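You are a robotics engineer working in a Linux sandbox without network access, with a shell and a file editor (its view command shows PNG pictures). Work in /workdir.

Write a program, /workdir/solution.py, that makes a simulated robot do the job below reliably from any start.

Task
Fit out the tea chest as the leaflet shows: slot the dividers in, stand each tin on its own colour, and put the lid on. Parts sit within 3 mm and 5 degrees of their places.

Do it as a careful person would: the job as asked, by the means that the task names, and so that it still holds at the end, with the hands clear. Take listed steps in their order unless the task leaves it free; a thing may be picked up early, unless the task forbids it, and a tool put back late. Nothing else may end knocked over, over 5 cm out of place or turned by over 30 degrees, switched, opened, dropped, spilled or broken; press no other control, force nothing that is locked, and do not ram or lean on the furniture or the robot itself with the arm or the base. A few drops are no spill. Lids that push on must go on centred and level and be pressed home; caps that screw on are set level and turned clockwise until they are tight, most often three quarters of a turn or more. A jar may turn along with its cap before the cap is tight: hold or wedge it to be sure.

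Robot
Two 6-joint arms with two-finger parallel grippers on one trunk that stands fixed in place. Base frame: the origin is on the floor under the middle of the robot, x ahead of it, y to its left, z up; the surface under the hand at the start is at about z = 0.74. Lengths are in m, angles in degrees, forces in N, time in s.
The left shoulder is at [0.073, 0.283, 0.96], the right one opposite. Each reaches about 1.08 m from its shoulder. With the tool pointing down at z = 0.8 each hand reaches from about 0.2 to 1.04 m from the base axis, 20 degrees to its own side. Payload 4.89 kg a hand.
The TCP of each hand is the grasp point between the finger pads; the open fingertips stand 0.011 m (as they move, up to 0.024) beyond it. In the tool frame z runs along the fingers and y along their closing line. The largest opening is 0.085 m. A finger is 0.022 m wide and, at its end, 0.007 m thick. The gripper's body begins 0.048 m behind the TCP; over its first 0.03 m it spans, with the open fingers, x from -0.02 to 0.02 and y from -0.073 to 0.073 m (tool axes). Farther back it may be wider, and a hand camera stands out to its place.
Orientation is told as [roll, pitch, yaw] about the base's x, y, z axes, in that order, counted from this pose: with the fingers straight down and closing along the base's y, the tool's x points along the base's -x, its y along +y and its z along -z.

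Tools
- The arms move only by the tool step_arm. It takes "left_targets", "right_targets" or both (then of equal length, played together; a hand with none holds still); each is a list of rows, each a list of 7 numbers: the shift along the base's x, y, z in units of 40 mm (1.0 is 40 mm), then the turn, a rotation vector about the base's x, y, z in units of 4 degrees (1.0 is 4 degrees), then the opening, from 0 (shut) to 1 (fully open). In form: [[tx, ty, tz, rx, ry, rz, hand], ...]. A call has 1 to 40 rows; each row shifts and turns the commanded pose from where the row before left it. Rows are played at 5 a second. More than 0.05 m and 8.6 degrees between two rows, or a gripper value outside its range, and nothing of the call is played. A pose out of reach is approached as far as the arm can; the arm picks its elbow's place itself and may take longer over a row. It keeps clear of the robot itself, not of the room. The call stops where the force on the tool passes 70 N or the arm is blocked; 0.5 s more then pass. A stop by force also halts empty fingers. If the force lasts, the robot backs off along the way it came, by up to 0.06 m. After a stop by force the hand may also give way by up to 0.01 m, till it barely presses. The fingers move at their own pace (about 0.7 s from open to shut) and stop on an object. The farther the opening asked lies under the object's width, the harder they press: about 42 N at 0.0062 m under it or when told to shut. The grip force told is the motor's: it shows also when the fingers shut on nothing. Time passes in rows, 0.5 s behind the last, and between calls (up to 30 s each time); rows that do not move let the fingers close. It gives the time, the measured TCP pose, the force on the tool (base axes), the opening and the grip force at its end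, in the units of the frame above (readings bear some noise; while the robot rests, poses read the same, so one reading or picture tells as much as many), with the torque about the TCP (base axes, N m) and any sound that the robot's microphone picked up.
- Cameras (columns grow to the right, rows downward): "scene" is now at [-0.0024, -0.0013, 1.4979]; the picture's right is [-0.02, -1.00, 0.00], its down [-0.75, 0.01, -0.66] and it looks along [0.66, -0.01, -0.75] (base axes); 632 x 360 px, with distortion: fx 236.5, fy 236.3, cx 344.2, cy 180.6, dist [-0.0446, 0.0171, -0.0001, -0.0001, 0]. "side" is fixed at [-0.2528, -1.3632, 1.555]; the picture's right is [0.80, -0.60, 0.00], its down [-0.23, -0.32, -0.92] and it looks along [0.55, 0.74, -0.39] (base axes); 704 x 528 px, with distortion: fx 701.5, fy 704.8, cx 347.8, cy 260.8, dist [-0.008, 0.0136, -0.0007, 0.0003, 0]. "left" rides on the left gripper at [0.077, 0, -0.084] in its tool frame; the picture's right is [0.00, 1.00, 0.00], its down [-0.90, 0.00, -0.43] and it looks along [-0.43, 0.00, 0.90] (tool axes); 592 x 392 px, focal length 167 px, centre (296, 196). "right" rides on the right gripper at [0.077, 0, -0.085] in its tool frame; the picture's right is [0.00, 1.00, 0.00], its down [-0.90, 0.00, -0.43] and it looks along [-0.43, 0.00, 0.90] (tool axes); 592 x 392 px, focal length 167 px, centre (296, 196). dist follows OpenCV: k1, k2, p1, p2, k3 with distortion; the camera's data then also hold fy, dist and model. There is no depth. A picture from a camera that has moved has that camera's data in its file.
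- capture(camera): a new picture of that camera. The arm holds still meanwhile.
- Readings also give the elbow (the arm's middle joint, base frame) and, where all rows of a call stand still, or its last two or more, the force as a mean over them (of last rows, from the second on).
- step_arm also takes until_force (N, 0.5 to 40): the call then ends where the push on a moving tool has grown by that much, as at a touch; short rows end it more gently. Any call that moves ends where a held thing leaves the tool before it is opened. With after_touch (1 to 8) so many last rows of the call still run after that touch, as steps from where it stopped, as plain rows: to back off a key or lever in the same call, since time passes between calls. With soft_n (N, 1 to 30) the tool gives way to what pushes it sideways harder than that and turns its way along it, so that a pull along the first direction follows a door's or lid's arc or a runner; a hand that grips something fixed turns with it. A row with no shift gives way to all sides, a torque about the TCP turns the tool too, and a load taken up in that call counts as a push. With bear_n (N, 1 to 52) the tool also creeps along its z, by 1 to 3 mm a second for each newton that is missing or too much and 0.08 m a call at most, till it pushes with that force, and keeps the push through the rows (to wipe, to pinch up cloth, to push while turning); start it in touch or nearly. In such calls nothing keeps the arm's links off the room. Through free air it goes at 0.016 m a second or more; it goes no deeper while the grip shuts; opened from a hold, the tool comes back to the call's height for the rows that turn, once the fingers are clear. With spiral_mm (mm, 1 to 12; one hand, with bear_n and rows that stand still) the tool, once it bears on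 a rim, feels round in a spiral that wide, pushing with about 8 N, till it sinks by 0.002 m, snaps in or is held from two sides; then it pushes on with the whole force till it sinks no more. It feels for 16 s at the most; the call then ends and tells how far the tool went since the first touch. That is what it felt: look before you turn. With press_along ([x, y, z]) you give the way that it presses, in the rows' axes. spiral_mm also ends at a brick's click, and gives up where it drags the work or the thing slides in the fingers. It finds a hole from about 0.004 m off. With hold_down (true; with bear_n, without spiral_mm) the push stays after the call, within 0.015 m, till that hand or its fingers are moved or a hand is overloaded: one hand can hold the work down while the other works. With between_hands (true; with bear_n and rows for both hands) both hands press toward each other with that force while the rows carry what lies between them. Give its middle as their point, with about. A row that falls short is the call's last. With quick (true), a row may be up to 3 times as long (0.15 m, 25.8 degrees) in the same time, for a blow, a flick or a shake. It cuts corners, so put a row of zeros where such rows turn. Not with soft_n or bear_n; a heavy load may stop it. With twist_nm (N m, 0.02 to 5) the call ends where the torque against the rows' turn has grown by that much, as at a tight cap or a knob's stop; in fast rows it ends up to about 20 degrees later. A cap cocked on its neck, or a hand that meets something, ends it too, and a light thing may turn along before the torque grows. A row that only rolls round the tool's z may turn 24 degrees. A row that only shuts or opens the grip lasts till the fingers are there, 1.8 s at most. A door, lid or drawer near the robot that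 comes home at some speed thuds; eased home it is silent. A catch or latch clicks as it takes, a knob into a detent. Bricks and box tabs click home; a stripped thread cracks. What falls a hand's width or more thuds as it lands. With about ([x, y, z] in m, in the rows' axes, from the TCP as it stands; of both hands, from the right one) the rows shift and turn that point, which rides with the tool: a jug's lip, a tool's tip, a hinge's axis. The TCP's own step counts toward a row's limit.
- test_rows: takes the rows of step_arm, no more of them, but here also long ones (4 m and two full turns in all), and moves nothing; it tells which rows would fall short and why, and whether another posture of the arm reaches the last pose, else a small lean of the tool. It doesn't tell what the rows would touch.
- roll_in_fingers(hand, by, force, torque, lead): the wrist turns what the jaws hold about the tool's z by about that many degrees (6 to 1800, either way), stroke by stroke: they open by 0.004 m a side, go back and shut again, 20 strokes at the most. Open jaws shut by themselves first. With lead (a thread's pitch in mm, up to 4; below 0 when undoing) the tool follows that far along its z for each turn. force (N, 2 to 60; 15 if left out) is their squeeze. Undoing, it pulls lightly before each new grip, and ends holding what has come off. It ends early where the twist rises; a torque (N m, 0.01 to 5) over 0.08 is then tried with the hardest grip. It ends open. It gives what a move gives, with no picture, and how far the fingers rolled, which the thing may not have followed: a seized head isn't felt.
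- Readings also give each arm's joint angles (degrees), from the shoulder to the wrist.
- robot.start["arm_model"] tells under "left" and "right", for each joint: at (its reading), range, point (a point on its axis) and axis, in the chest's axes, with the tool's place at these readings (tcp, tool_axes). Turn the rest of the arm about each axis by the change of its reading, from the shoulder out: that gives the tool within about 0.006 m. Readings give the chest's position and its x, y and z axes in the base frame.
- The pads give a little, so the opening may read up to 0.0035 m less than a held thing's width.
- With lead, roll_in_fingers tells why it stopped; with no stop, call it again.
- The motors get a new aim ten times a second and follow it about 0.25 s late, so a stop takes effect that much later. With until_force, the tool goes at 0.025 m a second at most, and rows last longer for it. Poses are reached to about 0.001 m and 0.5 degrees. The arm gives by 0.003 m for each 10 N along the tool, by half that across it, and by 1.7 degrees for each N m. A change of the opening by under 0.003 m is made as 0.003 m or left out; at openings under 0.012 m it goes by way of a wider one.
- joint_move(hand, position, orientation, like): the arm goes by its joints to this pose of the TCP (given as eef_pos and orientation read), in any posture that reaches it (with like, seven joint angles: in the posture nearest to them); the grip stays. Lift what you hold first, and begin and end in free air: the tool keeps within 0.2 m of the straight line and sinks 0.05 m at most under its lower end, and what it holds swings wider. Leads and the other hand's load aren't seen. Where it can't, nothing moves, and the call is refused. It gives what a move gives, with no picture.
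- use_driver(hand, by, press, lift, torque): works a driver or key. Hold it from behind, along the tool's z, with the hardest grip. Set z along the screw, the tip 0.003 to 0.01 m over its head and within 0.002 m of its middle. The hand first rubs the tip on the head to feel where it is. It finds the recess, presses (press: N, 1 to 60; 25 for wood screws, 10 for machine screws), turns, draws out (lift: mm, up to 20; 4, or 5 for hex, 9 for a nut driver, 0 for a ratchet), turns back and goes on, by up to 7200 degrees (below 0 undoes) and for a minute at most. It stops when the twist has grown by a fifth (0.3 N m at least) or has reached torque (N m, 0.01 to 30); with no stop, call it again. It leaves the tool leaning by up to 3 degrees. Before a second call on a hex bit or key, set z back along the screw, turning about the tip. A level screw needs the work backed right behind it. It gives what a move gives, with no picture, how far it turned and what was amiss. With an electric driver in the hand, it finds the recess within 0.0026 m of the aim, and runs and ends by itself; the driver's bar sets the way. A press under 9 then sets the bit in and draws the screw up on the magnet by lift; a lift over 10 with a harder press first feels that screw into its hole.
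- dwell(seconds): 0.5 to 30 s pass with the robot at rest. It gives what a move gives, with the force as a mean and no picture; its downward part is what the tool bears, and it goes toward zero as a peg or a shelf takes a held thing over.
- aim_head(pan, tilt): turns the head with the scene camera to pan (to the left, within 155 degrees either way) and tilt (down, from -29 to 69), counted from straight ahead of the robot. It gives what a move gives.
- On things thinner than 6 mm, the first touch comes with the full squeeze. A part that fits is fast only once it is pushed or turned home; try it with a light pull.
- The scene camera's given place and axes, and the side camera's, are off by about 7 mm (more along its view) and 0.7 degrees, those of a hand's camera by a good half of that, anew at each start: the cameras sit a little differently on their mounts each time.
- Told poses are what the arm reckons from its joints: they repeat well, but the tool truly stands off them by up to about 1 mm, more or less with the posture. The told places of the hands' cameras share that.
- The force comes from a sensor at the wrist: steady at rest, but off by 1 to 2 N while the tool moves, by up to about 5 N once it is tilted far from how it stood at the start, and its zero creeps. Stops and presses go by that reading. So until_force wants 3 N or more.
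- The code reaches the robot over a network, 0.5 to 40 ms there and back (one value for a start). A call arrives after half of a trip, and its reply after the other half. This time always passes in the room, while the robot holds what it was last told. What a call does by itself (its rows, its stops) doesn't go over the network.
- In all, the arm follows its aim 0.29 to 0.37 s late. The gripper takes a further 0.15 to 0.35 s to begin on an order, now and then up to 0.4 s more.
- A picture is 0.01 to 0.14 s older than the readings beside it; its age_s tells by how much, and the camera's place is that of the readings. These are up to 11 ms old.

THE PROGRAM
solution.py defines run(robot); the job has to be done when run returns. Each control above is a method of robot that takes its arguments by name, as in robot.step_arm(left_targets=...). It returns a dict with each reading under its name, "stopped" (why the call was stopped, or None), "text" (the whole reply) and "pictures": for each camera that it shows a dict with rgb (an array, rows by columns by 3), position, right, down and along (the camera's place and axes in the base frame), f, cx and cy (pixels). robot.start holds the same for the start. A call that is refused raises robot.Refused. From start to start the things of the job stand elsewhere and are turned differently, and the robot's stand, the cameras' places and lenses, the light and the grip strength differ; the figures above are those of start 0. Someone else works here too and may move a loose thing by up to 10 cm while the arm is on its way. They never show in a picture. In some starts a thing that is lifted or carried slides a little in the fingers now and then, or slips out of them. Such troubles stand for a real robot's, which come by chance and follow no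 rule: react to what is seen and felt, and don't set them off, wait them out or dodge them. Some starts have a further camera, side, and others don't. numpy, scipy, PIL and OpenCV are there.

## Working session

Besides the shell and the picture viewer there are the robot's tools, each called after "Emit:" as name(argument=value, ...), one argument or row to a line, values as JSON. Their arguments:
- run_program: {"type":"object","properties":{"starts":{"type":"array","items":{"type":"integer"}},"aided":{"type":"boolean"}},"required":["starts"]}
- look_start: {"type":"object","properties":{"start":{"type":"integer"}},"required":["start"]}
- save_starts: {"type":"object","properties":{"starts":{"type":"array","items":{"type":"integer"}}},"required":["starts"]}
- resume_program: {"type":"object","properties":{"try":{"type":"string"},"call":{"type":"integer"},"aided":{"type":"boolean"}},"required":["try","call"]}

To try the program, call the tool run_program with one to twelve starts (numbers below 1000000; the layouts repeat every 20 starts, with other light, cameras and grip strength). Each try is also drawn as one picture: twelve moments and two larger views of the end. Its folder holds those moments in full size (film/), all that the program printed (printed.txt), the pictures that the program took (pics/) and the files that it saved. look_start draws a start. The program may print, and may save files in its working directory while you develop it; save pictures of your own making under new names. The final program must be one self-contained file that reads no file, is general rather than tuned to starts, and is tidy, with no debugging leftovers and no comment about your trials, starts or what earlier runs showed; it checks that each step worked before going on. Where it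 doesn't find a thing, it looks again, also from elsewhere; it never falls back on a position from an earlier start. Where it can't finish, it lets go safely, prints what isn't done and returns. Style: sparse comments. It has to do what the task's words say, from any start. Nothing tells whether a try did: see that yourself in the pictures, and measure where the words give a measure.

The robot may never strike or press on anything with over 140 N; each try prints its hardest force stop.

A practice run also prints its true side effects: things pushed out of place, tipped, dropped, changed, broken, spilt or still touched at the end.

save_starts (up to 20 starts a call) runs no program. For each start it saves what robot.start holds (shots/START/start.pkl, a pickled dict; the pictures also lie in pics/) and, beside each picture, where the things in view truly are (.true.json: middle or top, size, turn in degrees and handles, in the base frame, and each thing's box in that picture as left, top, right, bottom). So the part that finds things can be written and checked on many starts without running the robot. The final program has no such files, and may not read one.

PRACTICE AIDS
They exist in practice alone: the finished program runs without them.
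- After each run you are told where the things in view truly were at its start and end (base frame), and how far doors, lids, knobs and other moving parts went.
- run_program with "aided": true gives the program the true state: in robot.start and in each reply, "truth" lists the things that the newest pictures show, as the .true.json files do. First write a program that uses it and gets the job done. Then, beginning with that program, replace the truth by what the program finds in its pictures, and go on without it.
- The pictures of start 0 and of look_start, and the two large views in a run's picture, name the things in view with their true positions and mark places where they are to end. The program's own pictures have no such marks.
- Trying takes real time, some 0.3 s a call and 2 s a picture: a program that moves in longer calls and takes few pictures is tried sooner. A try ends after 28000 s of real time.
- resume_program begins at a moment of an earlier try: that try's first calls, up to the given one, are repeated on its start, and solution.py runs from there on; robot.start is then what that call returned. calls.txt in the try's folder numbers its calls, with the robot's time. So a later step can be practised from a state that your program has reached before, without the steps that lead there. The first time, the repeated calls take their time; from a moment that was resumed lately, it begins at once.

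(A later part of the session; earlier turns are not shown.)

```bash
cd /workdir && cat mk.sh && wc -l src/*.py && cat src/a_base.py src/g_arm.py
```

```text
cd /workdir; cat src/[a-y]_*.py src/z_dev.py > solution.py; python3 -m py_compile solution.py
  137 src/a_base.py
  166 src/b_pictures.py
   92 src/c_chest.py
   91 src/d_wood.py
   74 src/e_tins.py
   91 src/g_arm.py
  411 src/h_job.py
   58 src/z_dev.py
 1120 total
"""Fits out the tea chest in the leaflet's order: long dividers, short dividers, tins row by row, lid.

Lengths are in metres and angles in degrees. A thing's pose is that of the middle of its foot.
"""
import cv2
import numpy as np
from scipy.optimize import least_squares
from scipy.spatial.transform import Rotation

TABLE_Z = 0.74
TRAY_FLOOR = 0.004

CHEST_HALF = (0.105, 0.099)
LINER_HALF = (0.091, 0.085)
LIP_HALF = (0.0995, 0.0935)
FLOOR, SHOULDER, RIM = 0.008, 0.034, 0.0426
CELL_PITCH = np.array([0.062, 0.058])
PATCH_PITCH = np.array([0.06186, 0.05783])
PATCH_HALF = (0.0254, 0.0237)

DIVIDER_LENGTH = {"long": 0.189, "short": 0.177}
DIVIDER_HEIGHT, DIVIDER_THICKNESS = 0.032, 0.004
# Kind, middle and direction of each divider in the chest's frame.
SLOTS = [("long", 0, 0.029, 0), ("long", 0, -0.029, 0), ("short", 0.031, 0, 90), ("short", -0.031, 0, 90)]

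TIN_RADIUS, TIN_HEIGHT = 0.022, 0.056
# Column, row and colour of each tea's patch, in the order of the leaflet.
TEAS = {
    "camomile": (1, 1, (140, 110, 22)),
    "ginger": (0, 1, (150, 70, 14)),
    "rooibos": (-1, 1, (112, 28, 18)),
    "assam": (1, 0, (36, 62, 104)),
    "sencha": (0, 0, (30, 88, 78)),
    "mint": (-1, 0, (46, 82, 28)),
    "oolong": (1, -1, (30, 28, 26)),
    "rose": (0, -1, (138, 82, 86)),
    "berry": (-1, -1, (56, 28, 60)),
}

LID_HALF = (0.105, 0.099)
LID_WALL, LID_HEIGHT, KNOB_TOP = 0.005, 0.039, 0.064

CREAM = np.array([150.0, 122.0, 88.0])
WOOD = np.array([132.0, 92.0, 57.0])
DIVIDER_COLOUR = {"long": np.array([66.0, 45.0, 34.0]), "short": np.array([165.0, 137.0, 108.0])}

UP = np.array([0.0, 0.0, 1.0])


class Trouble(Exception):
    """Something that keeps the job from going on."""


# ---------------------------------------------------------------- geometry

def wrap(angle, period=360):
    return (angle + period / 2) % period - period / 2


class Pose:
    """A place and an attitude. The yaw isn't wrapped, so that it tells how far a wrist is wound."""

    def __init__(self, x=0.0, y=0.0, z=0.0, yaw=0.0, pitch=0.0, roll=0.0):
        self.values = np.array([x, y, z, yaw, pitch, roll], float)
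        self.x, self.y, self.z, self.yaw, self.pitch, self.roll = self.values
        self.place = self.values[:3]
        self.axes = Rotation.from_euler("ZYX", self.values[3:], degrees=True).as_matrix()

    @staticmethod
    def of(place, axes, near_yaw):
        yaw, pitch, roll = Rotation.from_matrix(axes).as_euler("ZYX", degrees=True)
        return Pose(*place, near_yaw + wrap(yaw - near_yaw), pitch, roll)

    def __mul__(self, other):
        return Pose.of(self.world(other.place), self.axes @ other.axes, self.yaw + other.yaw)

    def __invert__(self):
        return Pose.of(self.local(np.zeros(3)), self.axes.T, -self.yaw)

    def world(self, points):
        return np.asarray(points, float) @ self.axes.T + self.place

    def local(self, points):
        return (np.asarray(points, float) - self.place) @ self.axes

    def but(self, **changes):
        return Pose(**{**dict(zip(("x", "y", "z", "yaw", "pitch", "roll"), self.values)), **changes})

    def raised(self, height):
        return self.but(z=self.z + height)

    def apart(self, other):
        return float(np.hypot(self.x - other.x, self.y - other.y))


def cell_pose(chest, tea):
    return chest * Pose(*(CELL_PITCH * TEAS[tea][:2]), FLOOR)


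def slot_pose(chest, slot):
    _, x, y, yaw = slot
    return chest * Pose(x, y, FLOOR, yaw)


def box(pose, half_x, half_y, height):
    return pose, np.array([-half_x, -half_y, 0]), np.array([half_x, half_y, height])


def divider_box(pose, kind):
    return box(pose, DIVIDER_LENGTH[kind] / 2 + 0.001, DIVIDER_THICKNESS, DIVIDER_HEIGHT + 0.001)


def tin_boxes(pose):
    return [box(pose * Pose(yaw=yaw), TIN_RADIUS + 0.001, 0.01, TIN_HEIGHT + 0.001) for yaw in (0, 45, 90, 135)]


def unblocked(eye, points, boxes):
    """Which points are seen from the eye past all the boxes."""
    clear = np.ones(len(points), bool)
    for pose, low, high in boxes:
        start = pose.local(eye)
        ray = pose.local(points) - start
        ray[np.abs(ray) < 1e-9] = 1e-9
        a, b = (low - start) / ray, (high - start) / ray
        enter, leave = np.minimum(a, b).max(1), np.maximum(a, b).min(1)
        clear &= (enter > leave) | (enter > 0.985) | (leave < 0)
    return clear


def outside(points, boxes, margin=0.0):
    """Which points lie, seen from above, beside all the boxes."""
    clear = np.ones(points.shape[:-1], bool)
    for pose, _, high in boxes:
        clear &= (np.abs(pose.local(points))[..., :2] > high[:2] + margin).any(-1)
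    return clear


# ---------------------------------------------------------------- the arms

MAX_OPENING = 0.085
CAMERA = Pose(-0.077, 0, 0.084)


def tip_depth(opening):
    """How far the fingertips stand beyond the TCP."""
    return 0.024 - 0.013 * (opening / MAX_OPENING) ** 2.7


def eye_at(eye):
    """The pose of the hand that puts its camera at this pose."""
    return eye * ~CAMERA


class Setback(Trouble):
    """Something that another attempt may get past."""


class Arm:
    def __init__(self, robot, side):
        self.robot, self.side = robot, side
        self.mount, self.gain = np.zeros(6), 1.0
        self.read(robot.start)
        self.aim, self.asked_opening = self.pose, MAX_OPENING

    def read(self, reply):
        self.pose = Pose(*reply[self.side + "_eef_pos"], *reply[self.side + "_orientation"][::-1])
        self.opening = reply[self.side + "_width"]
        self.force = np.array(reply[self.side + "_wrist_force"], float)

    def path(self, stops, stride):
        """Poses from the present aim through the stops, a row apart."""
        poses = [self.aim]
        for stop in stops:
            change = stop.values - poses[-1].values
            count = max(np.linalg.norm(change[:3]) / stride, np.linalg.norm(change[3:]) / min(stride * 500, 7.5), 1)
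            poses += [Pose(*values) for values in np.linspace(poses[-1].values, stop.values, int(np.ceil(count)) + 1)[1:]]
        return poses

    def play(self, poses, **options):
        """Goes through the poses; tells why it was stopped, if it was."""
        for first in range(0, len(poses) - 1, 40):
            part = poses[first:first + 41]
            rows = [[*((b.place - a.place) / 0.04).tolist(),
                     *(Rotation.from_matrix(b.axes @ a.axes.T).as_rotvec(degrees=True) / 4).tolist(),
                     self.asked_opening / MAX_OPENING] for a, b in zip(part, part[1:])]
            reply = self.robot.step_arm(**{self.side + "_targets": rows}, **options)
            self.read(reply)
            self.aim = part[-1]
            if reply["stopped"]:
                self.aim = self.pose
                if "row's line" in reply["stopped"]:
                    line = np.vstack([np.linspace(a.values, b.values, 20) for a, b in zip(part, part[1:])])
                    gaps = (line - self.pose.values) * [1, 1, 1, 0.001, 0.001, 0.001]
                    self.aim = Pose(*line[np.linalg.norm(gaps, axis=1).argmin()])
                return reply["stopped"]
        return None

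    def move(self, *stops, stride=0.03, rest=2):
        stopped = self.play(self.path(stops + stops[-1:] * rest, stride))
        if stopped:
            raise Setback(f"the {self.side} arm was stopped: {stopped}")
        if np.linalg.norm(self.pose.place - self.aim.place) > 0.005:
            self.aim = self.pose
            raise Setback(f"the {self.side} arm fell short of its aim")

    def feel(self, *stops, force, stride=0.004):
        """Goes slowly through the stops until it meets this force; tells whether it did."""
        return bool(self.play(self.path(stops, stride), until_force=force))

    def travel(self, stop, height, stride=0.03):
        """Goes to a pose, crossing over at no less than this height."""
        stops = [stop]
        if stop.apart(self.aim) > 0.012 or abs(stop.yaw - self.aim.yaw) > 8:
            if stop.z < height:
                stops.insert(0, stop.but(z=height))
            if self.aim.z < height - 0.003:
                stops.insert(0, self.aim.but(z=height))
        self.move(*stops, stride=stride)

    def set_opening(self, opening):
        self.asked_opening = float(opening)
        self.play([self.aim] * 4)

    def look(self):
        picture = self.robot.capture(camera=self.side)["pictures"][self.side]
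        return View(picture, self.mount, self.gain, self.opening)
```

```bash
cd /workdir && cat src/h_job.py src/z_dev.py
```

```text
# ---------------------------------------------------------------- the job

CARRY = 0.078
FINGER_HALF_WIDTH, FINGER_THICKNESS, TIP_THICKNESS = 0.011, 0.013, 0.007
WRIST = (0, 0, 0.242)
# The forearm passes left of the wrist, and a window sill stands out from the wall.
WRIST_TO_WALL = 0.238
MAX_YAW = 125


def finger_room(hand, opening, tins):
    """The least gap between the fingers and the tins, seen from above."""
    if not tins:
        return 1.0
    level = np.abs(Pose(hand.x, hand.y, yaw=hand.yaw).local([tin.place for tin in tins]))
    along = np.maximum(level[:, 0] - FINGER_HALF_WIDTH - 0.0003 * abs(hand.pitch), 0)
    across = np.maximum(level[:, 1] - opening / 2 - FINGER_THICKNESS, 0)
    return np.hypot(along, across).min() - TIN_RADIUS


class Job:
    def __init__(self, robot):
        self.robot = robot
        self.left, self.right = Arm(robot, "left"), Arm(robot, "right")
        self.table, self.wall = TABLE_Z, None
        self.chest = self.lid = None
        self.names, self.tins = {}, {}
        self.slots, self.teas = [], []

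    # ------------------------------------------------------------ getting about

    def park(self, arm):
        arm.asked_opening = MAX_OPENING
        y = 0.3 if arm is self.left else -0.33
        arm.travel(Pose(0.47, y, self.table + 0.27), self.table + 0.16)

    def look_from(self, arm, eye):
        hand = eye_at(eye)
        if arm is self.left and self.wall:
            hand = hand.but(y=hand.y - max(hand.world(WRIST)[1] + WRIST_TO_WALL - self.wall, 0))
        arm.travel(hand, min(hand.z, self.table + 0.12))
        return arm.look()

    def chest_box(self):
        return box(self.chest, *CHEST_HALF, RIM)

    # ------------------------------------------------------------ the chest

    def see_chest(self, view, others=()):
        pose, support = fit_pose([view], chest_model(self.slots, self.teas, others), self.chest)
        log("chest", pose, support)
        if support > 0.6:
            self.chest = pose
        return support > 0.6

    def find_chest(self, arm):
        tag("find chest")
        for dx, dy, height in ((-0.07, 0, 0.26), (-0.12, 0, 0.36), (0, 0.1, 0.32), (0, -0.1, 0.32)):
            view = self.look_from(arm, Pose(self.chest.x + dx, self.chest.y + dy, self.table + height))
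            pose, score = search_chest(view, self.chest, 0.16, self.teas)
            log("search chest", pose, score)
            if score > 0.6:
                self.chest = pose
                if self.see_chest(view):
                    return
        raise Trouble("the chest isn't to be seen")

    def calibrate(self, arm):
        """Finds how the hand's camera sits, from five views of the empty chest."""
        tag("calib")
        views, chests = [], []
        for back, height, yaw, pitch in ((0.06, 0.22, 0, 0), (0.06, 0.18, 70, 0), (0, 0.22, 0, 15),
                                         (0.06, 0.18, -70, 0), (0.11, 0.15, 0, -22)):
            view = self.look_from(arm, self.chest.but(yaw=yaw) * Pose(-back, 0, height, pitch=pitch))
            view.remount(np.zeros(6))
            self.chest, score = search_chest(view, self.chest, 0.14)
            views.append(view)
            chests.append(fit_pose([view], chest_model(), self.chest, ("x", "y", "z", "yaw"))[0])
        mount, chest, support = calibrate(views, chests)
        log("mount", mount, chest, support)
        if support < 0.8:
            raise Setback("the views of the chest don't agree")
        arm.mount, arm.gain = mount, white_balance(views, chest)
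        self.chest, self.table = chest, chest.z
        self.names = self.names or read_patches(views, chest)

    # ------------------------------------------------------------ dividers

    def right_views(self):
        for x, dy, height in ((0.53, -0.25, 0.28), (0.63, -0.25, 0.3), (0.45, -0.1, 0.3), (0.55, -0.4, 0.3)):
            self.right.asked_opening = MAX_OPENING
            eye = Pose(x, self.chest.y + dy, self.table + height)
            yield self.look_from(self.right, eye), Pose(x + 0.08, eye.y, self.table + TRAY_FLOOR)

    def see_lid(self, view, near):
        pose, score = search_lid(view, near, 0.2, [self.chest_box()])
        pose, support = fit_pose([view], lid_model, pose)
        log("lid", pose, score, support)
        if score > 0.35 and support > 0.5:
            self.lid = pose
        return score > 0.35 and support > 0.5

    def find_divider(self, kind):
        tag("find divider", kind)
        for view, near in self.right_views():
            self.see_lid(view, near)
            avoid = [self.chest_box()] + ([box(self.lid, *LID_HALF, LID_HEIGHT)] if self.lid else [])
            pose, score = search_divider(view, kind, near, 0.2, avoid)
            log("search divider", pose, score)
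            if score > 0.6:
                return fit_pose([view], divider_model(kind), pose, ("y", "yaw"), (3, 2))[0]
        raise Setback(f"no {kind} divider is to be seen")

    def lid_gap(self, view, divider):
        """How far the lid is from the middle of the divider, to its left (above 0) or right."""
        if self.lid is None:
            return 1.0
        lid, support = fit_pose([view], lid_model, self.lid)
        log("lid beside", lid, support)
        if support > 0.4:
            self.lid = lid
        outline = divider.local(self.lid.world(edge_rectangle(0 * UP, LID_HALF, count=100, part=1)[:, :3]))
        beside = outline[np.abs(outline[:, 0]) < 0.015, 1]
        return min(beside, key=abs, default=1.0)

    def nudge_lid(self, divider, gap):
        """Slides the lid aside with a fingertip, to make room for the finger next to the divider."""
        arm, side = self.right, np.sign(gap)
        arm.asked_opening = 0.004
        start = divider.but(z=self.lid.z + LID_HEIGHT - 0.004 + tip_depth(0.004))
        arm.move(start.raised(0.008))
        if not arm.feel(start, force=6):
            arm.feel(start * Pose(y=side * (0.0205 - 0.002 - TIP_THICKNESS)), force=8, stride=0.002)
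        arm.move(start.raised(0.002), stride=0.004, rest=0)

    def take_divider(self, kind):
        """Returns the divider's pose in the hand."""
        arm, divider = self.right, self.find_divider(kind)
        tag("divider pre", kind)
        for _ in range(5):
            arm.asked_opening = 0.014
            above = divider.raised(0.075)
            arm.travel(above, self.table + 0.11)
            view = arm.look()
            divider, support = fit_pose([view], divider_model(kind), divider, ("y", "yaw"))
            divider, clearness = find_end(view, kind, divider)
            log("divider", divider, support, clearness)
            if support < 0.6 or clearness < 0.15:
                raise Setback(f"the {kind} divider isn't where it was seen")
            gap = self.lid_gap(view, divider)
            log("gap", gap)
            if abs(gap) < 0.018:
                self.nudge_lid(divider, gap)
            elif divider.apart(above) < 0.012:
                break
        else:
            raise Setback(f"there is no room beside the {kind} divider")
        grasp = divider.raised(DIVIDER_HEIGHT + 0.004)
        aside = grasp * Pose(y=-np.sign(gap) * np.clip(0.021 - abs(gap), 0, 0.003))
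        arm.move(aside.raised(0.034))
        if arm.feel(aside, force=6):
            raise Setback(f"the fingers met something beside the {kind} divider")
        arm.move(grasp, rest=1)
        arm.set_opening(0)
        if not 0.002 < arm.opening < 0.007:
            raise Setback(f"the fingers missed the {kind} divider")
        held = ~arm.pose * divider
        arm.move(grasp.raised(0.02), stride=0.007, rest=0)
        return Pose(held.x, 0, held.z)

    def insert_divider(self, slot, held):
        arm, kind = self.right, slot[0]
        half, depth = DIVIDER_LENGTH[kind] / 2, RIM - FLOOR

        def hand(inward, height, pitch=0.0):
            """The hand's pose with the divider's near lower corner so far from its home."""
            home = slot_pose(self.chest, slot)
            return home.but(yaw=wrap(home.yaw, 180)) * Pose(inward - half, 0, height, pitch=pitch) * Pose(half) * ~held

        tag("divider hover", kind)
        for _ in range(3):
            arm.travel(hand(-0.015, CARRY - FLOOR), self.table + CARRY - held.z)
            view = arm.look()
            if self.see_chest(view, [divider_box(arm.pose * held, kind)]):
                break
            self.find_chest(arm)
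        seen, clearness = find_end(view, kind, arm.pose * held, 0.012)
        log("in hand", ~arm.pose * seen, held, clearness, fit_pose([view], divider_model(kind, True), seen, ("y", "z", "yaw", "pitch"))[0].values - seen.values)
        if arm.opening < 0.002:
            raise Setback(f"the {kind} divider slipped out")
        if clearness > 0.1:
            held = ~arm.pose * seen
        arm.move(hand(0.0015, depth + 0.005, -3), stride=0.012)
        arm.feel(hand(0.0015, depth - 0.006, -3), hand(-0.0007, depth - 0.0065, -3), hand(-0.0007, depth - 0.01),
                 hand(0, depth - 0.015), hand(0, -0.005), force=10, stride=0.002)
        short = (arm.pose * held).z - self.chest.z - FLOOR
        log("short of home", short)
        arm.set_opening(0.014)
        arm.move(arm.aim.but(z=self.table + 0.11))
        self.slots.append(slot)
        tag("divider check", kind)
        view = self.look_from(arm, self.chest.but(yaw=wrap(self.chest.yaw + 45, 90)) * Pose(-0.09, 0, 0.19))
        self.see_chest(view)
        for s in self.slots:
            home = slot_pose(self.chest, s)
            pose, support = fit_pose([view], divider_model(s[0], True), home, ("y", "yaw"), (3, 2))
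            log("check", s, ~home * pose, support)

    # ------------------------------------------------------------ tins

    def note_tins(self, view, near, half):
        """Notes the tins that a view shows outside the chest."""
        found = {}
        for tin in search_discs(view, near.but(z=self.table + 0.003), half):
            if outside(tin.place, [self.chest_box()]):
                found.setdefault(tea_of(top_colour(view, tin)), tin)
        self.tins.update({tea: tin for tea, tin in found.items() if tea and tea not in self.teas})
        return found

    def survey_tins(self, tea):
        arm = self.left
        tag("tin survey")
        arm.asked_opening = MAX_OPENING
        for x, y, height in ((0.58, 0.26, 0.36), (0.68, 0.26, 0.3), (0.46, 0.2, 0.3), (0.55, 0, 0.36)):
            eye = Pose(x, self.chest.y + y, self.table + height)
            view = self.look_from(arm, eye)
            if tea in self.note_tins(view, eye.but(x=x + 0.05), 0.3):
                return
        raise Setback(f"the {tea} tin isn't to be seen")

    def see_tin(self, view, tea, near, half):
        """The pose of this tea's tin, if the view shows it standing near there."""
        for tin in search_discs(view, near, half):
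            if tea_of(top_colour(view, tin)) == tea:
                tin, support = fit_pose([view], tin_model, tin, ("x", "y"), (3, 2, 2))
                tin, match = read_name(view, tin, self.names[tea])
                log("tin", tea, tin, support, match)
                if match > 0.65:
                    return tin
        return None

    def plan_grip(self, tea, tin):
        """The hand's pose at the tin and at its cell, with room for the fingers and the forearm."""
        cell = cell_pose(self.chest, tea)
        placed = [cell_pose(self.chest, other) for other in self.teas]
        others = placed + [pose for other, pose in self.tins.items() if other != tea and pose.apart(tin) > 0.04]
        best, best_cost = None, np.inf
        for pitch in (0, 6, -6, 12, -12, 18, -18, 25, -25):
            for yaw in range(-MAX_YAW, MAX_YAW + 1, 5):
                grasp = Pose(tin.x, tin.y, tin.z + TIN_HEIGHT + 0.005 + 0.00015 * abs(pitch), yaw, pitch)
                cost = abs(pitch) * 3 + abs(yaw) / 4 + 5e4 * max(0.005 - finger_room(grasp, 0.058, others), 0)
                if grasp.world(WRIST)[1] > self.wall - WRIST_TO_WALL:
                    continue
                for left_over in (0, 20, -20, 45, -45, 90, -90):
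                    if cost + 10 * abs(left_over) >= best_cost:
                        break
                    release = cell.but(yaw=wrap(yaw + cell.yaw - tin.yaw + left_over), pitch=pitch)
                    total = cost + 10 * abs(left_over) + abs(release.yaw) / 4
                    total += 2e5 * max(0.003 - finger_room(release, 0.052, placed), 0)
                    if abs(release.yaw) <= MAX_YAW and total < best_cost:
                        best, best_cost = (grasp, release.yaw - yaw), total
        if best is None:
            raise Trouble(f"the {tea} tin stands too near the wall")
        log("grip", *best, best_cost)
        return best

    def stand_tin(self, tea):
        arm = self.left
        if tea not in self.tins:
            self.survey_tins(tea)
        tin = self.tins.pop(tea)
        tag("tin first", tea)
        arm.asked_opening = 0.058
        first = self.look_from(arm, Pose(tin.x - 0.04, tin.y, tin.z + 0.205))
        self.note_tins(first, tin, 0.13)
        self.tins.pop(tea, None)
        tin = self.see_tin(first, tea, tin, 0.11)
        if tin is None:
            raise Setback(f"the {tea} tin isn't where it was seen")
        grasp, spin = self.plan_grip(tea, tin)
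        grip = ~tin * grasp
        tag("tin pre", tea)
        arm.travel(grasp.raised(0.032), self.table + 0.105)
        view = arm.look()
        again = self.see_tin(view, tea, tin, 0.11)
        if again is None or again.apart(tin) > 0.004:
            if again:
                self.tins[tea] = again
            raise Setback(f"the {tea} tin has been moved")
        tin, support = fit_pose([first, view], tin_model, tin, ("x", "y", "z"), (3, 2, 2))
        log("tin joint", tin, support)
        grasp = tin * grip
        arm.move(grasp.raised(0.026), rest=1)
        if arm.feel(grasp, force=6):
            raise Setback(f"the fingers met something beside the {tea} tin")
        arm.set_opening(0)
        if not 0.039 < arm.opening < 0.047:
            raise Setback(f"the fingers missed the {tea} tin")
        held = ~arm.pose * tin
        held = held.but(y=0)
        tag("tin hover", tea)
        for _ in range(3):
            cell = cell_pose(self.chest, tea).but(yaw=tin.yaw + spin)
            hover = cell.but(z=self.table + CARRY) * ~held
            arm.travel(hover, hover.z, stride=0.025)
            view = arm.look()
            if self.see_chest(view, tin_boxes(arm.pose * held)):
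                break
            self.find_chest(arm)
        if arm.opening < 0.035:
            raise Setback(f"the {tea} tin slipped out")
        log("in hand", ~(arm.pose * held) * fit_pose([view], tin_model, arm.pose * held, ("x", "y"), (6, 4, 2, 2))[0])
        cell = cell_pose(self.chest, tea).but(yaw=tin.yaw + spin)
        release = cell * ~held
        arm.move(release.raised(0.062), rest=1)
        arm.feel(release.raised(-0.004), force=5, stride=0.005)
        log("short of home", arm.pose.z - release.z)
        arm.set_opening(0.052)
        arm.move(arm.aim.raised(0.03), stride=0.015, rest=0)
        tag("tin check", tea)
        self.teas.append(tea)
        view = self.look_from(arm, cell.but(yaw=arm.aim.yaw) * Pose(-0.04, 0, 0.205))
        self.see_chest(view)
        cell = cell_pose(self.chest, tea)
        tin = self.see_tin(view, tea, cell, 0.03)
        log("check", tea, tin and (~cell * tin).but(yaw=wrap(tin.yaw - cell.yaw)))

    # ------------------------------------------------------------ the lid

    def put_lid_on(self):
        arm = self.right
        tag("find lid")
        if not any(self.see_lid(view, near) for view, near in self.right_views()):
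            raise Setback("the lid isn't to be seen")
        spin = wrap(self.chest.yaw - self.lid.yaw, 180)
        grip = Pose(z=KNOB_TOP + 0.003, yaw=-spin / 2 - self.lid.yaw)
        arm.asked_opening = 0.05
        tag("lid pre")
        arm.travel((self.lid * grip).raised(0.035), self.table + 0.12)
        view = arm.look()
        lid, support = fit_pose([view], lid_model, self.lid, ("x", "y", "z", "yaw"))
        log("lid", lid, support)
        if support < 0.5:
            raise Setback("the lid has been moved")
        arm.move((lid * grip).raised(0.026), rest=1)
        if arm.feel(lid * grip, force=6):
            raise Setback("the fingers met something beside the knob")
        arm.set_opening(0)
        if not 0.015 < arm.opening < 0.027:
            raise Setback("the fingers missed the knob")
        held = ~arm.pose * lid
        arm.move(arm.aim.raised(0.02), stride=0.007, rest=0)
        tag("lid beside")
        seat = self.chest.but(yaw=lid.yaw + spin).raised(SHOULDER)
        beside = seat.but(y=seat.y - 0.24, z=self.table + CARRY) * ~held
        arm.travel(beside, beside.z, stride=0.02)
        view = arm.look()
        seen, support = fit_pose([view], lid_model, arm.pose * held, ("x", "y", "z", "yaw", "pitch", "roll"))
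        log("in hand", ~(arm.pose * held) * seen, support)
        held = ~arm.pose * fit_pose([view], lid_model, arm.pose * held)[0]
        self.see_chest(view, [box(arm.pose * held, *LID_HALF, LID_HEIGHT)])
        seat = self.chest.but(yaw=seat.yaw + wrap(self.chest.yaw - seat.yaw, 180)).raised(SHOULDER)
        tag("lid hover")
        arm.move(seat.but(z=self.table + CARRY) * ~held, stride=0.02)
        arm.look()
        arm.move(seat.raised(0.018) * ~held, stride=0.01)
        arm.look()
        arm.feel(seat.raised(-0.01) * ~held, force=20, stride=0.002)
        log("short of home", (arm.pose * held).z - seat.z)
        arm.set_opening(0.05)
        arm.move(arm.aim.raised(0.04), stride=0.015, rest=0)
        tag("lid check")
        view = self.look_from(arm, Pose(seat.x - 0.06, seat.y, self.table + 0.25))
        seen, support = fit_pose([view], lid_model, seat, ("x", "y", "z", "yaw", "pitch", "roll"))
        log("check lid", ~seat * seen, support)

    # ------------------------------------------------------------ all of it

    def attempt(self, arm, step, *arguments):
        for _ in range(4):
            try:
                return step(*arguments)
            except Setback as setback:
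                log("SETBACK", setback)
                arm.move(arm.aim.but(z=max(arm.aim.z, self.table + 0.14)))
        raise Trouble("gave up")

    def fit_divider(self, slot):
        self.insert_divider(slot, self.take_divider(slot[0]))

    def run(self):
        self.chest, score = search_chest(View(self.robot.start["pictures"]["scene"]), Pose(0.62, 0, self.table), 0.3)
        self.left.move(self.left.aim.but(y=min(self.left.aim.y, 0.3)), rest=0)
        self.park(self.right)
        self.attempt(self.left, self.calibrate, self.left)
        self.wall, clearness = search_wall(self.look_from(self.left, Pose(0.55, 0.3, self.table + 0.33)), self.table)
        log("wall", self.wall, clearness)
        self.park(self.left)
        self.attempt(self.right, self.calibrate, self.right)
        for slot in SLOTS:
            self.attempt(self.right, self.fit_divider, slot)
        self.park(self.right)
        for tea in TEAS:
            self.attempt(self.left, self.stand_tin, tea)
        self.park(self.left)
        self.attempt(self.right, self.put_lid_on)
        self.park(self.right)


def run(robot):
    Job(robot).run()


# ======================= practice only =======================
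import pickle as _pickle, traceback as _tb, time as _time
np.set_printoptions(precision=4, suppress=True, linewidth=200)
Pose.__repr__ = lambda p: "<%.1f %.1f %.1f | %.1f %.1f %.1f>" % (*(p.place * 1000), *p.values[3:])
_S = dict(views=[], n=0, truth={}, t=0, last=None, tag=('calib',), out=[], multi={})
def _p(*a):
    _S['out'].append(' '.join(str(x) for x in a))
def log(*a):
    _p(f"[{_S['n']} {_S['t']:.0f}s]", *[round(float(x), 4) if isinstance(x, (float, np.floating)) else x for x in a])
def tag(*a):
    _S['tag'] = a
def truth(name):
    ts = [t for k, v in _S['multi'].items() if k.startswith(name) or k.endswith(name) for t in v]
    return [Pose(*t['centre'][:2], t['foot_top_z'][0], t['yaw']) for t in ts]
class _Spy:
    def __init__(s, r): s._r, s.start, s.Refused = r, r.start, r.Refused; s._truth(r.start)
    def _truth(s, o):
        ts = o.get('truth') or []
        for k in {t['name'] for t in ts}:
            _S['multi'][k] = [t for t in ts if t['name'] == k]
        for t in ts:
            k = t['name']; v = (t['centre'], t['yaw'], t['tilt'])
            olds = _S['truth'].setdefault(k, [])
            if any(np.linalg.norm(np.subtract(old[0], v[0])) < 0.0018 and abs(old[1] - v[1]) < 2 for old in olds): continue
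            if _S['n']: _p('      TRUTH', k, v)
            if 'divider' not in k: olds.clear()
            olds.append(v)
        if ts: _S['last'] = ts
    def __getattr__(s, name):
        def call(**kw):
            o = getattr(s._r, name)(**kw); _S['n'] += 1; _S['t'] = o.get('time_s', _S['t'])
            if name == 'step_arm':
                h = 'left' if 'left_targets' in kw else 'right'
                known = ('time_s', 'left_', 'right_', 'chest', 'head', 'stops so far')
                extra = [l[:230].replace('the force on the tool changed by as much as was asked; the commanded pose now lies on the row\'s line, as far along as the tool got', 'TOUCH') for l in o['text'].split('\n') if not l.startswith(known)]
                _p(f"   {_S['n']} {h[0]} {len(kw[h+'_targets'])}r", o[h+'_eef_pos'], o[h+'_orientation'], 'w', o[h+'_width'], o[h+'_gripper_force'], 'F', o[h+'_wrist_force'], o[h+'_wrist_torque'], *extra)
            s._truth(o)
            return o
        return call
_look = Arm.look
def _look2(self):
    v = _look(self)
    name = f"w{_S['n']:03d}_{self.side[0]}.png"
    cv2.imwrite(name, v.picture['rgb'][..., ::-1])
    _S['views'].append(dict(n=_S['n'], file=name, side=self.side, picture={k: x for k, x in v.picture.items() if k != 'rgb'}, mount=self.mount, gain=self.gain, opening=self.opening, pose=self.pose.values, truth=_S['last'], tag=_S['tag']))
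    return v
Arm.look = _look2
_run = run
def run(robot):
    t0 = _time.process_time()
    try: _run(_Spy(robot))
    except Exception: _p(_tb.format_exc()); print(_tb.format_exc()[-400:])
    finally:
        _pickle.dump(_S['views'], open('views.pkl', 'wb'))
        open('log.txt', 'w').write('\n'.join(_S['out']) + '\n')
        print('END calls', _S['n'], 'cpu', round(_time.process_time() - t0))
```

```bash
cd /workdir && cat src/b_pictures.py src/c_chest.py src/d_wood.py src/e_tins.py; cat dev.py
```

```text
# ---------------------------------------------------------------- pictures

class View:
    """A picture with its camera. mount corrects the told place: a shift and a turn in the camera's axes."""

    def __init__(self, picture, mount=(0,) * 6, gain=1.0, opening=None):
        self.picture, self.opening = picture, opening
        self.rgb = picture["rgb"].astype(np.float32) * np.float32(gain)
        self.smooth = cv2.GaussianBlur(self.rgb, (0, 0), 0.7)
        u, _, v = np.linalg.svd(np.array([picture[axis] for axis in ("right", "down", "along")], float))
        self.told_axes = u @ v
        self.remount(mount)

    def remount(self, mount):
        self.eye = np.asarray(self.picture["position"], float) + np.asarray(mount[:3]) @ self.told_axes
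        self.axes = Rotation.from_rotvec(mount[3:], degrees=True).as_matrix() @ self.told_axes

    def project(self, points):
        picture = self.picture
        seen = (np.asarray(points, float) - self.eye) @ self.axes.T
        xy = seen[..., :2] / np.maximum(seen[..., 2:], 1e-4)
        if picture.get("dist") is not None:
            r2 = np.minimum((xy ** 2).sum(-1, keepdims=True), 3)
            xy = xy * (1 + picture["dist"][0] * r2 + picture["dist"][1] * r2 ** 2)
        return xy * [picture["f"], picture.get("fy", picture["f"])] + [picture["cx"] - 0.5, picture["cy"] - 0.5]

    def shows(self, pixels):
        """Which pixels lie in the picture and beside the camera's own gripper."""
        height, width = self.rgb.shape[:2]
        u, v = pixels[..., 0], pixels[..., 1]
        inside = (u > 4) & (u < width - 5) & (v > 4) & (v < height - 5)
        if self.opening is None:
            return inside
        f = self.picture["f"]
        x, y = np.abs(u - self.picture["cx"]) / f, (v - self.picture["cy"]) / f
        past_tips = y < 0.04 + 0.8 * self.opening + 0.55 * np.maximum(x - 0.52, 0)
        between = (x < self.opening * 3.9 - 0.035) & (y < 0.7)
        return inside & (past_tips | between)

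    def sees(self, points, boxes=()):
        return self.shows(self.project(points)) & unblocked(self.eye, points, boxes)

    def sample(self, pixels, sharp=False):
        grid = np.clip(pixels, -9, 9999).astype(np.float32).reshape(len(pixels), -1, 2)
        image = self.rgb if sharp else self.smooth
        colours = cv2.remap(image, grid[..., 0], grid[..., 1], cv2.INTER_LINEAR, borderMode=cv2.BORDER_REPLICATE)
        return colours.reshape(*pixels.shape[:-1], 3)

    def colour(self, points, boxes=()):
        """The median colour at those of the points that are in sight, or None."""
        seen = self.sees(points, boxes)
        return np.median(self.sample(self.project(points[seen])), 0) if seen.sum() >= 3 else None

    def plan(self, middle, half, step):
        """The level plane around a pose as a map, x along the columns and y along the rows.

        Returns its points, their colours and which of them the picture shows.
        """
        axis = np.arange(-round(half / step), round(half / step) + 1) * step
        x, y = np.meshgrid(middle.x + axis, middle.y + axis)
        points = np.stack([x, y, np.full_like(x, middle.z)], -1)
        pixels = self.project(points)
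        return points, self.sample(pixels, sharp=True), self.shows(pixels)


def tint(rgb, light=0.3):
    """Colour features that depend little on shade."""
    logs = np.log(np.asarray(rgb, np.float32) + 8)
    return np.stack([logs[..., 0] - logs[..., 1], logs[..., 2] - logs[..., 1], light * logs.mean(-1)], -1)


def likeness(rgb, colour, spread, light=0.3):
    return np.exp(-((tint(rgb, light) - tint(colour, light)) ** 2).sum(-1) / (2 * spread ** 2))


# ---------------------------------------------------------------- edge fitting
# An edge model is an array of rows: point, tangent, outward direction, colour step outward (zeros: any step).

def edge_line(start, end, outward, contrast=(0, 0, 0), count=9):
    start, end = np.array(start, float), np.array(end, float)
    tangent = (end - start) / np.linalg.norm(end - start)
    step = np.array(contrast, float) / max(np.linalg.norm(contrast), 1e-9)
    return np.hstack([np.linspace(start, end, count), np.tile(np.r_[tangent, outward, step], (count, 1))])


def edge_rectangle(middle, half, contrast=(0, 0, 0), count=9, part=0.8):
    sides = []
    for outward in np.array([[1.0, 0, 0], [0, 1, 0], [-1, 0, 0], [0, -1, 0]]):
        centre = middle + outward * [*half, 0]
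        along = np.cross(UP, outward) * [*half, 0] * part
        sides.append(edge_line(centre - along, centre + along, outward, contrast, count))
    return np.vstack(sides)


def circle(count):
    angles = np.arange(count) * 2 * np.pi / count
    return np.c_[np.cos(angles), np.sin(angles), np.zeros(count)]


def edge_circle(radius, height, count=72):
    outward = circle(count)
    return np.hstack([radius * outward + height * UP, np.cross(UP, outward), outward, 0 * outward])


class Sighting:
    """Where a picture shows the edges of a model, looked for within reach pixels of the given pose."""

    def __init__(self, view, edges, pose, reach, boxes=()):
        edges = edges[view.sees(pose.world(edges[:, :3]), boxes)]
        points = pose.world(edges[:, :3])
        pixels = view.project(points)
        self.view, self.expected = view, len(edges)
        self.edges, self.pixels, self.normals = edges, pixels, pixels
        if not self.expected:
            return
        along, outward = (view.project(points + 1e-4 * edges[:, k:k + 3] @ pose.axes.T) - pixels for k in (3, 6))
        along /= np.linalg.norm(along, axis=1, keepdims=True) + 1e-12
        normals = along[:, ::-1] * [1, -1]
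        normals *= np.sign((normals * outward).sum(1, keepdims=True))
        offsets = np.arange(-reach - 0.75, reach + 0.76, 0.25)
        line = pixels[:, None] + offsets[:, None] * normals[:, None]
        profile = sum(view.sample(line + shift * along[:, None]) for shift in (-1, 0, 1)) / 3
        slope, offsets = profile[:, 6:] - profile[:, :-6], offsets[3:-3]
        signed = (slope * edges[:, None, 9:]).sum(-1)
        strength = np.where(edges[:, 9:].any(1)[:, None], signed, np.linalg.norm(slope, axis=-1))
        peaks = np.zeros_like(strength)
        middle = strength[:, 1:-1]
        peaks[:, 1:-1] = middle * (middle >= strength[:, :-2]) * (middle >= strength[:, 2:])
        best = (peaks * (1 - 0.5 * (offsets / reach) ** 2)).argmax(1)
        top = peaks[np.arange(len(best)), best]
        weight = np.clip(strength - 0.7 * top[:, None], 0, None) * (np.abs(offsets - offsets[best, None]) < 1.6)
        shift = (weight * offsets).sum(1) / (weight.sum(1) + 1e-9)
        found = top > 3
        self.edges, self.normals = edges[found], normals[found]
        self.pixels = (pixels + shift[:, None] * normals)[found]

    def misses(self, pose):
        return ((self.view.project(pose.world(self.edges[:, :3])) - self.pixels) * self.normals).sum(1)

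    def support(self, pose):
        return (np.abs(self.misses(pose)) < 0.8).sum() / max(self.expected, 1)


def fit_pose(views, model, pose, free=("x", "y", "yaw"), reaches=(6, 4, 2.5, 2.5)):
    """Fits the free parts of a pose, in its own axes. model(pose) gives edges and the boxes that may hide them.

    Returns the pose and the share of its visible edges that the pictures bear out.
    """
    unit = np.array([0.001 if name in ("x", "y", "z") else 0.5 for name in free])

    def shifted(change):
        return pose * Pose(**dict(zip(free, change * unit)))

    def misses(change):
        trial = shifted(change)
        return np.concatenate([sighting.misses(trial) for sighting in sightings] + [0.02 * change])

    for reach in reaches:
        edges, boxes = model(pose)
        sightings = [Sighting(view, edges, pose, reach, boxes) for view in views]
        if sum(len(sighting.edges) for sighting in sightings) < 10:
            return pose, 0.0
        pose = shifted(least_squares(misses, np.zeros(len(free)), loss="cauchy", f_scale=reach / 6).x)
    return pose, min(sighting.support(pose) for sighting in sightings)


# ---------------------------------------------------------------- the chest

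def chest_boxes(chest, slots=(), teas=()):
    boxes = []
    for axis, yaw in ((0, 0), (1, 90), (0, 180), (1, 270)):
        inner, outer = LINER_HALF[axis] - 0.0005, LIP_HALF[axis] - 0.001
        wall = chest * Pose(yaw=yaw) * Pose((inner + outer) / 2)
        boxes.append(box(wall, (outer - inner) / 2, LIP_HALF[1 - axis], RIM))
    boxes += [divider_box(slot_pose(chest, slot), slot[0]) for slot in slots]
    return boxes + [part for tea in teas for part in tin_boxes(cell_pose(chest, tea))]


def chest_model(slots=(), teas=(), others=()):
    """The chest with these slots and cells filled; others are further boxes in the way."""
    parts = [edge_rectangle(np.r_[PATCH_PITCH * (column, row), FLOOR], PATCH_HALF, CREAM - colour, 7)
             for tea, (column, row, colour) in TEAS.items() if tea not in teas]
    if slots:
        parts.append(edge_rectangle(UP * RIM, LINER_HALF, count=36, part=0.93))
        parts.append(edge_rectangle(UP * SHOULDER, CHEST_HALF, count=24, part=0.93))
    edges = np.vstack(parts)
    return lambda pose: (edges, chest_boxes(pose, slots, teas) + list(others))


def chest_probes(teas):
    """Points of the chest and the colours that they show from above."""
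    probes = []
    for tea, (column, row, colour) in TEAS.items():
        z, spread = (FLOOR + TIN_HEIGHT, 0.011) if tea in teas else (FLOOR, 0.014)
        probes += [(*(CELL_PITCH * (column, row) + (dx, dy)), z, *tint(colour))
                   for dx in (-spread, spread) for dy in (-spread, spread)]
    rim = edge_rectangle(UP * RIM, np.add(LINER_HALF, 0.005), count=5)
    return np.array(probes + [(*point, *tint(WOOD)) for point in rim[:, :3]])


def correlation(seen, expected, weight):
    """Normalised correlation over the first axis, each colour feature about its own mean."""
    count = weight.sum(0) + 1e-6
    seen, expected = (weight * (a - (weight * a).sum(0) / count) for a in (seen, expected))
    energy = ((seen ** 2).sum((0, -1)) + 0.3) * ((expected ** 2).sum((0, -1)) + 0.3)
    return (seen * expected).sum((0, -1)) / np.sqrt(energy)


def search_chest(view, near, half, teas=(), yaws=np.arange(-180, 180, 10), step=0.006):
    """The pose at which the picture is most like the chest, and how like it is."""
    probes, margin = chest_probes(teas), int(0.15 / step)
    maps = {}
    for z in set(probes[:, 2]):
        points, rgb, valid = view.plan(near.raised(z), half + margin * step, step)
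        maps[z] = tint(cv2.blur(rgb, (3, 3))), valid[..., None].astype(np.float32)
    size = len(points) - 2 * margin
    best, best_score = near, -1
    for yaw in yaws:
        corners = np.round(Pose(yaw=yaw).world(probes[:, :3]) / step).astype(int) + margin
        seen, weight = (np.array([maps[z][k][row:row + size, column:column + size]
                                  for z, (column, row, _) in zip(probes[:, 2], corners)]) for k in (0, 1))
        score = correlation(seen, probes[:, None, None, 3:].astype(np.float32), weight)
        score *= np.minimum(weight.mean((0, -1)) / 0.6, 1)
        row, column = np.unravel_index(score.argmax(), score.shape)
        if score[row, column] > best_score:
            best, best_score = Pose(*points[row + margin, column + margin, :2], near.z, yaw), score[row, column]
    if step > 0.003:
        return search_chest(view, best, 0.012, teas, best.yaw + np.arange(-10, 11, 2), 0.002)
    return best, float(best_score)


def calibrate(views, chests):
    """The camera's mount and the chest's pose that agree with several views of the empty chest."""
    model, state = chest_model(), np.r_[np.zeros(6), chests[-1].values[:4]]
    unit = np.array([0.001] * 3 + [0.2] * 3 + [0.001] * 3 + [0.5])

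    def misses(change):
        trial = state + change * unit
        for view in views:
            view.remount(trial[:6])
        return np.concatenate([sighting.misses(Pose(*trial[6:])) for sighting in sightings])

    for _ in range(3):
        sightings = [Sighting(view, model(chest)[0], chest, 2.5, chest_boxes(chest))
                     for view, chest in zip(views, chests)]
        state = state + unit * least_squares(misses, np.zeros(10), loss="cauchy", f_scale=0.5).x
        misses(np.zeros(10))
        chests = [Pose(*state[6:])] * len(views)
    return state[:6], chests[0], min(sighting.support(chests[0]) for sighting in sightings)


def white_balance(views, chest):
    """The gains that bring the lines between the patches to their nominal colour."""
    lines = chest.world(edge_rectangle(UP * FLOOR, CELL_PITCH / 2, count=15, part=2)[:, :3])
    colours = [view.colour(lines, chest_boxes(chest)) for view in views]
    return CREAM / np.median([colour for colour in colours if colour is not None], 0)


# ---------------------------------------------------------------- dividers, lid and wall

def ridges(rgb, colour, step):
    """How much each place of a map looks like a narrow strip of wood of this colour."""
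    rgb = cv2.GaussianBlur(rgb, (0, 0), 0.001 / step)
    warmth = np.maximum(rgb[..., 0] - 0.8 * rgb[..., 2], 0)
    disc = cv2.getStructuringElement(cv2.MORPH_ELLIPSE, (int(0.012 / step) | 1,) * 2)
    above = cv2.morphologyEx(warmth, cv2.MORPH_TOPHAT, disc)
    crest = np.clip(4 * warmth / (cv2.dilate(warmth, disc) + 1) - 2.4, 0, 1)
    return np.minimum(above / (warmth + 16) / 0.25, 1) * crest * likeness(rgb, colour, 0.25)


def sweep(feature, points, lines, yaws, step, allowed):
    """The best pose on a map for a figure of weighted lines (start, end, weight), and its score."""
    radius = int(0.16 / step)
    dots = np.vstack([np.c_[np.linspace(start, end, 150), np.full(150, weight / 150)] for start, end, weight in lines])
    best, best_score = None, -np.inf
    for yaw in yaws:
        kernel = np.zeros((2 * radius + 1,) * 2, np.float32)
        columns, rows = np.round(dots[:, :2] @ Pose(yaw=yaw).axes[:2, :2].T / step).astype(int).T + radius
        np.add.at(kernel, (rows, columns), dots[:, 2])
        score = cv2.filter2D(feature.astype(np.float32), -1, kernel, borderType=cv2.BORDER_CONSTANT) * allowed
        at = np.unravel_index(score.argmax(), score.shape)
        if score[at] > best_score:
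            best, best_score = Pose(*points[at], yaw), float(score[at])
    return best, best_score


def search_divider(view, kind, near, half, avoid=(), yaws=np.arange(-90, 90, 1.5), step=0.0015):
    points, rgb, valid = view.plan(near.raised(DIVIDER_HEIGHT), half + 0.1, step)
    clear = outside(points, avoid, 0.004)
    end = DIVIDER_LENGTH[kind] / 2
    lines = [((-end, 0), (end, 0), 1)]
    lines += [((side * (end + 0.002), 0), (side * (end + 0.009), 0), -0.15) for side in (-1, 1)]
    allowed = clear & (np.abs(points - near.place)[..., :2] < half).all(-1)
    pose, score = sweep(ridges(rgb, DIVIDER_COLOUR[kind], step) * valid * clear, points, lines, yaws, step, allowed)
    return pose.raised(-DIVIDER_HEIGHT), score


def divider_model(kind, held=False):
    """The flanks of a divider's top edge."""
    end, side, top = DIVIDER_LENGTH[kind] / 2 - 0.008, DIVIDER_THICKNESS / 2, DIVIDER_HEIGHT
    fall = (0, 0, 0) if held else (-1, -0.4, 0.2) if kind == "long" else (-1, -1, -1)
    edges = np.vstack([edge_line((-end, sign * side, top), (end, sign * side, top), (0, sign, 0), fall, 50)
                       for sign in (-1, 1)])
    return lambda pose: (edges[np.abs(np.abs(edges[:, 0]) - 0.031) > 0.006], ())


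def find_end(view, kind, pose, reach=0.02, step=0.00025):
    """The divider's pose, shifted along itself to where its near end shows, and how clearly it does."""
    along = np.arange(-reach - 0.01, reach + 0.01, step) - DIVIDER_LENGTH[kind] / 2
    x, y = np.meshgrid(along, [-0.004, -0.0008, 0, 0.0008, 0.004])
    pixels = view.project(pose.world(np.dstack([x, y, 0 * x + DIVIDER_HEIGHT])))
    colours = np.log(view.sample(pixels) + 20)
    strip = colours[1:4].mean(0)
    relief = np.minimum(*(np.linalg.norm(strip - colours[k], axis=1) for k in (0, 4)))
    wide, fine = int(0.01 / step), int(0.0015 / step)
    best, best_score = 0, -1.0
    for k in np.flatnonzero(view.shows(pixels[2, wide - 2 * fine:-wide - 2 * fine])) + wide:
        jump = np.linalg.norm(strip[k:k + fine].mean(0) - strip[k - fine:k].mean(0))
        score = min(jump, relief[k + fine:k + wide].mean() - relief[k - wide:k - fine].mean()) + 0.3 * jump
        if score > best_score:
            best, best_score = along[k] - step / 2 + DIVIDER_LENGTH[kind] / 2, float(score)
    return pose * Pose(best), best_score


def search_lid(view, near, half, avoid=(), step=0.002):
    points, rgb, valid = view.plan(near.raised(LID_HEIGHT), half + 0.13, step)
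    clear = outside(points, avoid)
    x, y = np.subtract(LID_HALF, LID_WALL / 2)
    corners = [(x, y), (-x, y), (-x, -y), (x, -y)]
    lines = [(corners[k - 1], corners[k], 0.25) for k in range(4)]
    pose, score = sweep(ridges(rgb, WOOD, step) * valid * clear, points, lines, np.arange(-180, 0, 1.5), step, clear)
    return pose.raised(-LID_HEIGHT), score


def lid_model(pose):
    inner = edge_rectangle(UP * LID_HEIGHT, np.subtract(LID_HALF, LID_WALL), (1, 0.3, -0.3), 30, 0.92)
    outer = edge_rectangle(UP * LID_HEIGHT, LID_HALF, (-1, -0.3, 0.1), 30, 0.92)
    return np.vstack([inner, outer]), [box(pose, 0.013, 0.013, KNOB_TOP)]


def search_wall(view, table, step=0.003):
    """Where on the left the green table ends at the wall, and how clearly it does."""
    points, rgb, valid = view.plan(Pose(0.65, 0.65, table), 0.24, step)
    redness = cv2.GaussianBlur(tint(rgb)[..., 0], (0, 0), 1)
    rise = (np.clip(redness[6:] - redness[:-6], -0.1, 0.25) * valid[3:-3]).mean(1)
    row = np.convolve(rise, np.ones(5), "same").argmax()
    return points[row + 3, 0, 1], float(rise[row])


# ---------------------------------------------------------------- the tins

TOP_RADIUS = 0.0216
GREY = np.array([1.14, 1.0, 0.86])
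HUES = {"camomile": 49, "ginger": 26, "rooibos": 5, "assam": 218, "sencha": 181, "mint": 118, "rose": 343, "berry": 271}
NAME_SCALES = (0.77, 0.805)


def search_discs(view, near, half, step=0.00125):
    """The places of tins whose tops show round, on the level of a pose and around it, the clearest first."""
    points, rgb, valid = view.plan(near.raised(TIN_HEIGHT), half + TOP_RADIUS, step)
    dy, dx = np.gradient(np.log(cv2.GaussianBlur(rgb, (0, 0), 1) + 20), axis=(0, 1))
    slope = ((dx + 1j * dy) ** 2).sum(-1) * valid / ((dx ** 2 + dy ** 2).sum(-1) + 0.03 ** 2)
    radius = TOP_RADIUS / step
    axis = np.arange(-round(radius) - 2, round(radius) + 3)
    offset = axis + 1j * axis[:, None]
    ring = np.exp(-0.5 * ((np.abs(offset) - radius) / 0.6) ** 2 + 2j * np.angle(offset))
    ring /= np.abs(ring).sum()
    score = sum(cv2.filter2D(part(slope).astype(np.float32), -1, part(ring).astype(np.float32),
                             borderType=cv2.BORDER_CONSTANT) for part in (np.real, np.imag))
    peaks = (score > 0.45) & (score >= cv2.dilate(score, (np.abs(offset) < 1.8 * radius).astype(np.uint8)))
    return [Pose(x, y, near.z) for x, y, _ in points[peaks][np.argsort(-score[peaks])]]


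def tea_of(colour):
    """The tea whose tin has this colour, or None."""
    if colour is None:
        return None
    hue, saturation, value = cv2.cvtColor(np.float32([[colour / GREY]]), cv2.COLOR_RGB2HSV)[0, 0]
    if saturation < 0.2 and value < 90:
        return "oolong"
    return min(HUES, key=lambda tea: abs(wrap(hue - HUES[tea]))) if saturation > 0.12 else None


def top_colour(view, tin):
    return view.colour(tin.world(np.vstack([radius * circle(36) for radius in (0.015, 0.018)]) + UP * TIN_HEIGHT))


def tin_model(pose):
    return edge_circle(TOP_RADIUS, TIN_HEIGHT), ()


def name_points(pose, scale=1.0, margin=0):
    x, y = np.meshgrid(np.arange(-45 - margin, 46 + margin), np.arange(-15 - margin, 16 + margin))
    return pose.world(np.dstack([x, y, 0 * x]) * 0.0005 * scale)


def lettering(view, points):
    grey = np.log(view.sample(view.project(points)).mean(-1) + 20)
    return grey - cv2.GaussianBlur(grey, (0, 0), 5)


def read_patches(views, chest):
    """The name printed on each patch, as a template for the same name on its tin."""
    names = {}
    for tea, (column, row, _) in TEAS.items():
        points = name_points(chest * Pose(*(PATCH_PITCH * (column, row)), FLOOR))
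        shares = [view.sees(points[::5, ::5].reshape(-1, 3), chest_boxes(chest)).mean() for view in views]
        names[tea] = np.mean([lettering(view, points) for view, share in zip(views, shares) if share == max(shares)], 0)
    return names


def read_name(view, tin, name):
    """The tin's pose, turned as the name on its top runs, and how well that name matches."""
    def match(yaw, scale, detail=lambda image: image):
        seen = lettering(view, name_points(tin.but(yaw=yaw) * Pose(z=TIN_HEIGHT), scale, 4))
        return float(cv2.matchTemplate(detail(seen), detail(name), cv2.TM_CCOEFF_NORMED).max())

    rough = max(range(-90, 90, 6), key=lambda yaw: match(yaw, NAME_SCALES[1]))
    trials = [(rough + flip + change, scale) for flip in (0, 180) for change in range(-6, 7) for scale in NAME_SCALES]
    yaw, scale = max(trials, key=lambda trial: match(*trial) + match(*trial, lambda image: np.diff(image, axis=1)))
    return tin.but(yaw=wrap(yaw)), match(yaw, scale)


import glob, pickle, cv2, numpy as np, sys, json
G = {}
src = ''.join(open(f).read() for f in sorted(glob.glob('/workdir/src/[a-y]_*.py')))
exec(compile(src, 'sol', 'exec'), globals())
np.set_printoptions(precision=4, suppress=True, linewidth=200)
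Pose.__repr__ = lambda p: "<%.1f %.1f %.1f | %.1f %.1f %.1f>" % (*(p.place * 1000), *p.values[3:])
def log(*a): pass
def load(run):
    out = []
    for v in pickle.load(open(run + '/views.pkl', 'rb')):
        pic = dict(v['picture']); pic['rgb'] = cv2.imread(run + '/' + v['file'])[..., ::-1].copy()
        view = View(pic, v['mount'], v['gain'], v['opening'])
        view.info = v; view.hand = Pose(*v['pose']); view.run = run
        out.append(view)
    return out
def truths(view, name):
    return [Pose(*t['centre'][:2], t['foot_top_z'][0], t['yaw']) for t in view.info['truth'] or [] if name in t['name']]
def ray(view, u, v):
    p = view.picture
    xy = np.array([(u - p['cx'] + .5) / p['f'], (v - p['cy'] + .5) / p.get('fy', p['f'])]); x0 = xy.copy()
    if p.get('dist') is not None:
        for _ in range(20):
            r2 = (xy ** 2).sum(); xy = x0 / (1 + p['dist'][0] * r2 + p['dist'][1] * r2 ** 2)
    return np.r_[xy, 1] @ view.axes
def onz(view, u, v, z):
    d = ray(view, u, v); return view.eye + d * (z - view.eye[2]) / d[2]
def start(s): return pickle.load(open(f'/workdir/shots/{s}/start.pkl', 'rb'))
```

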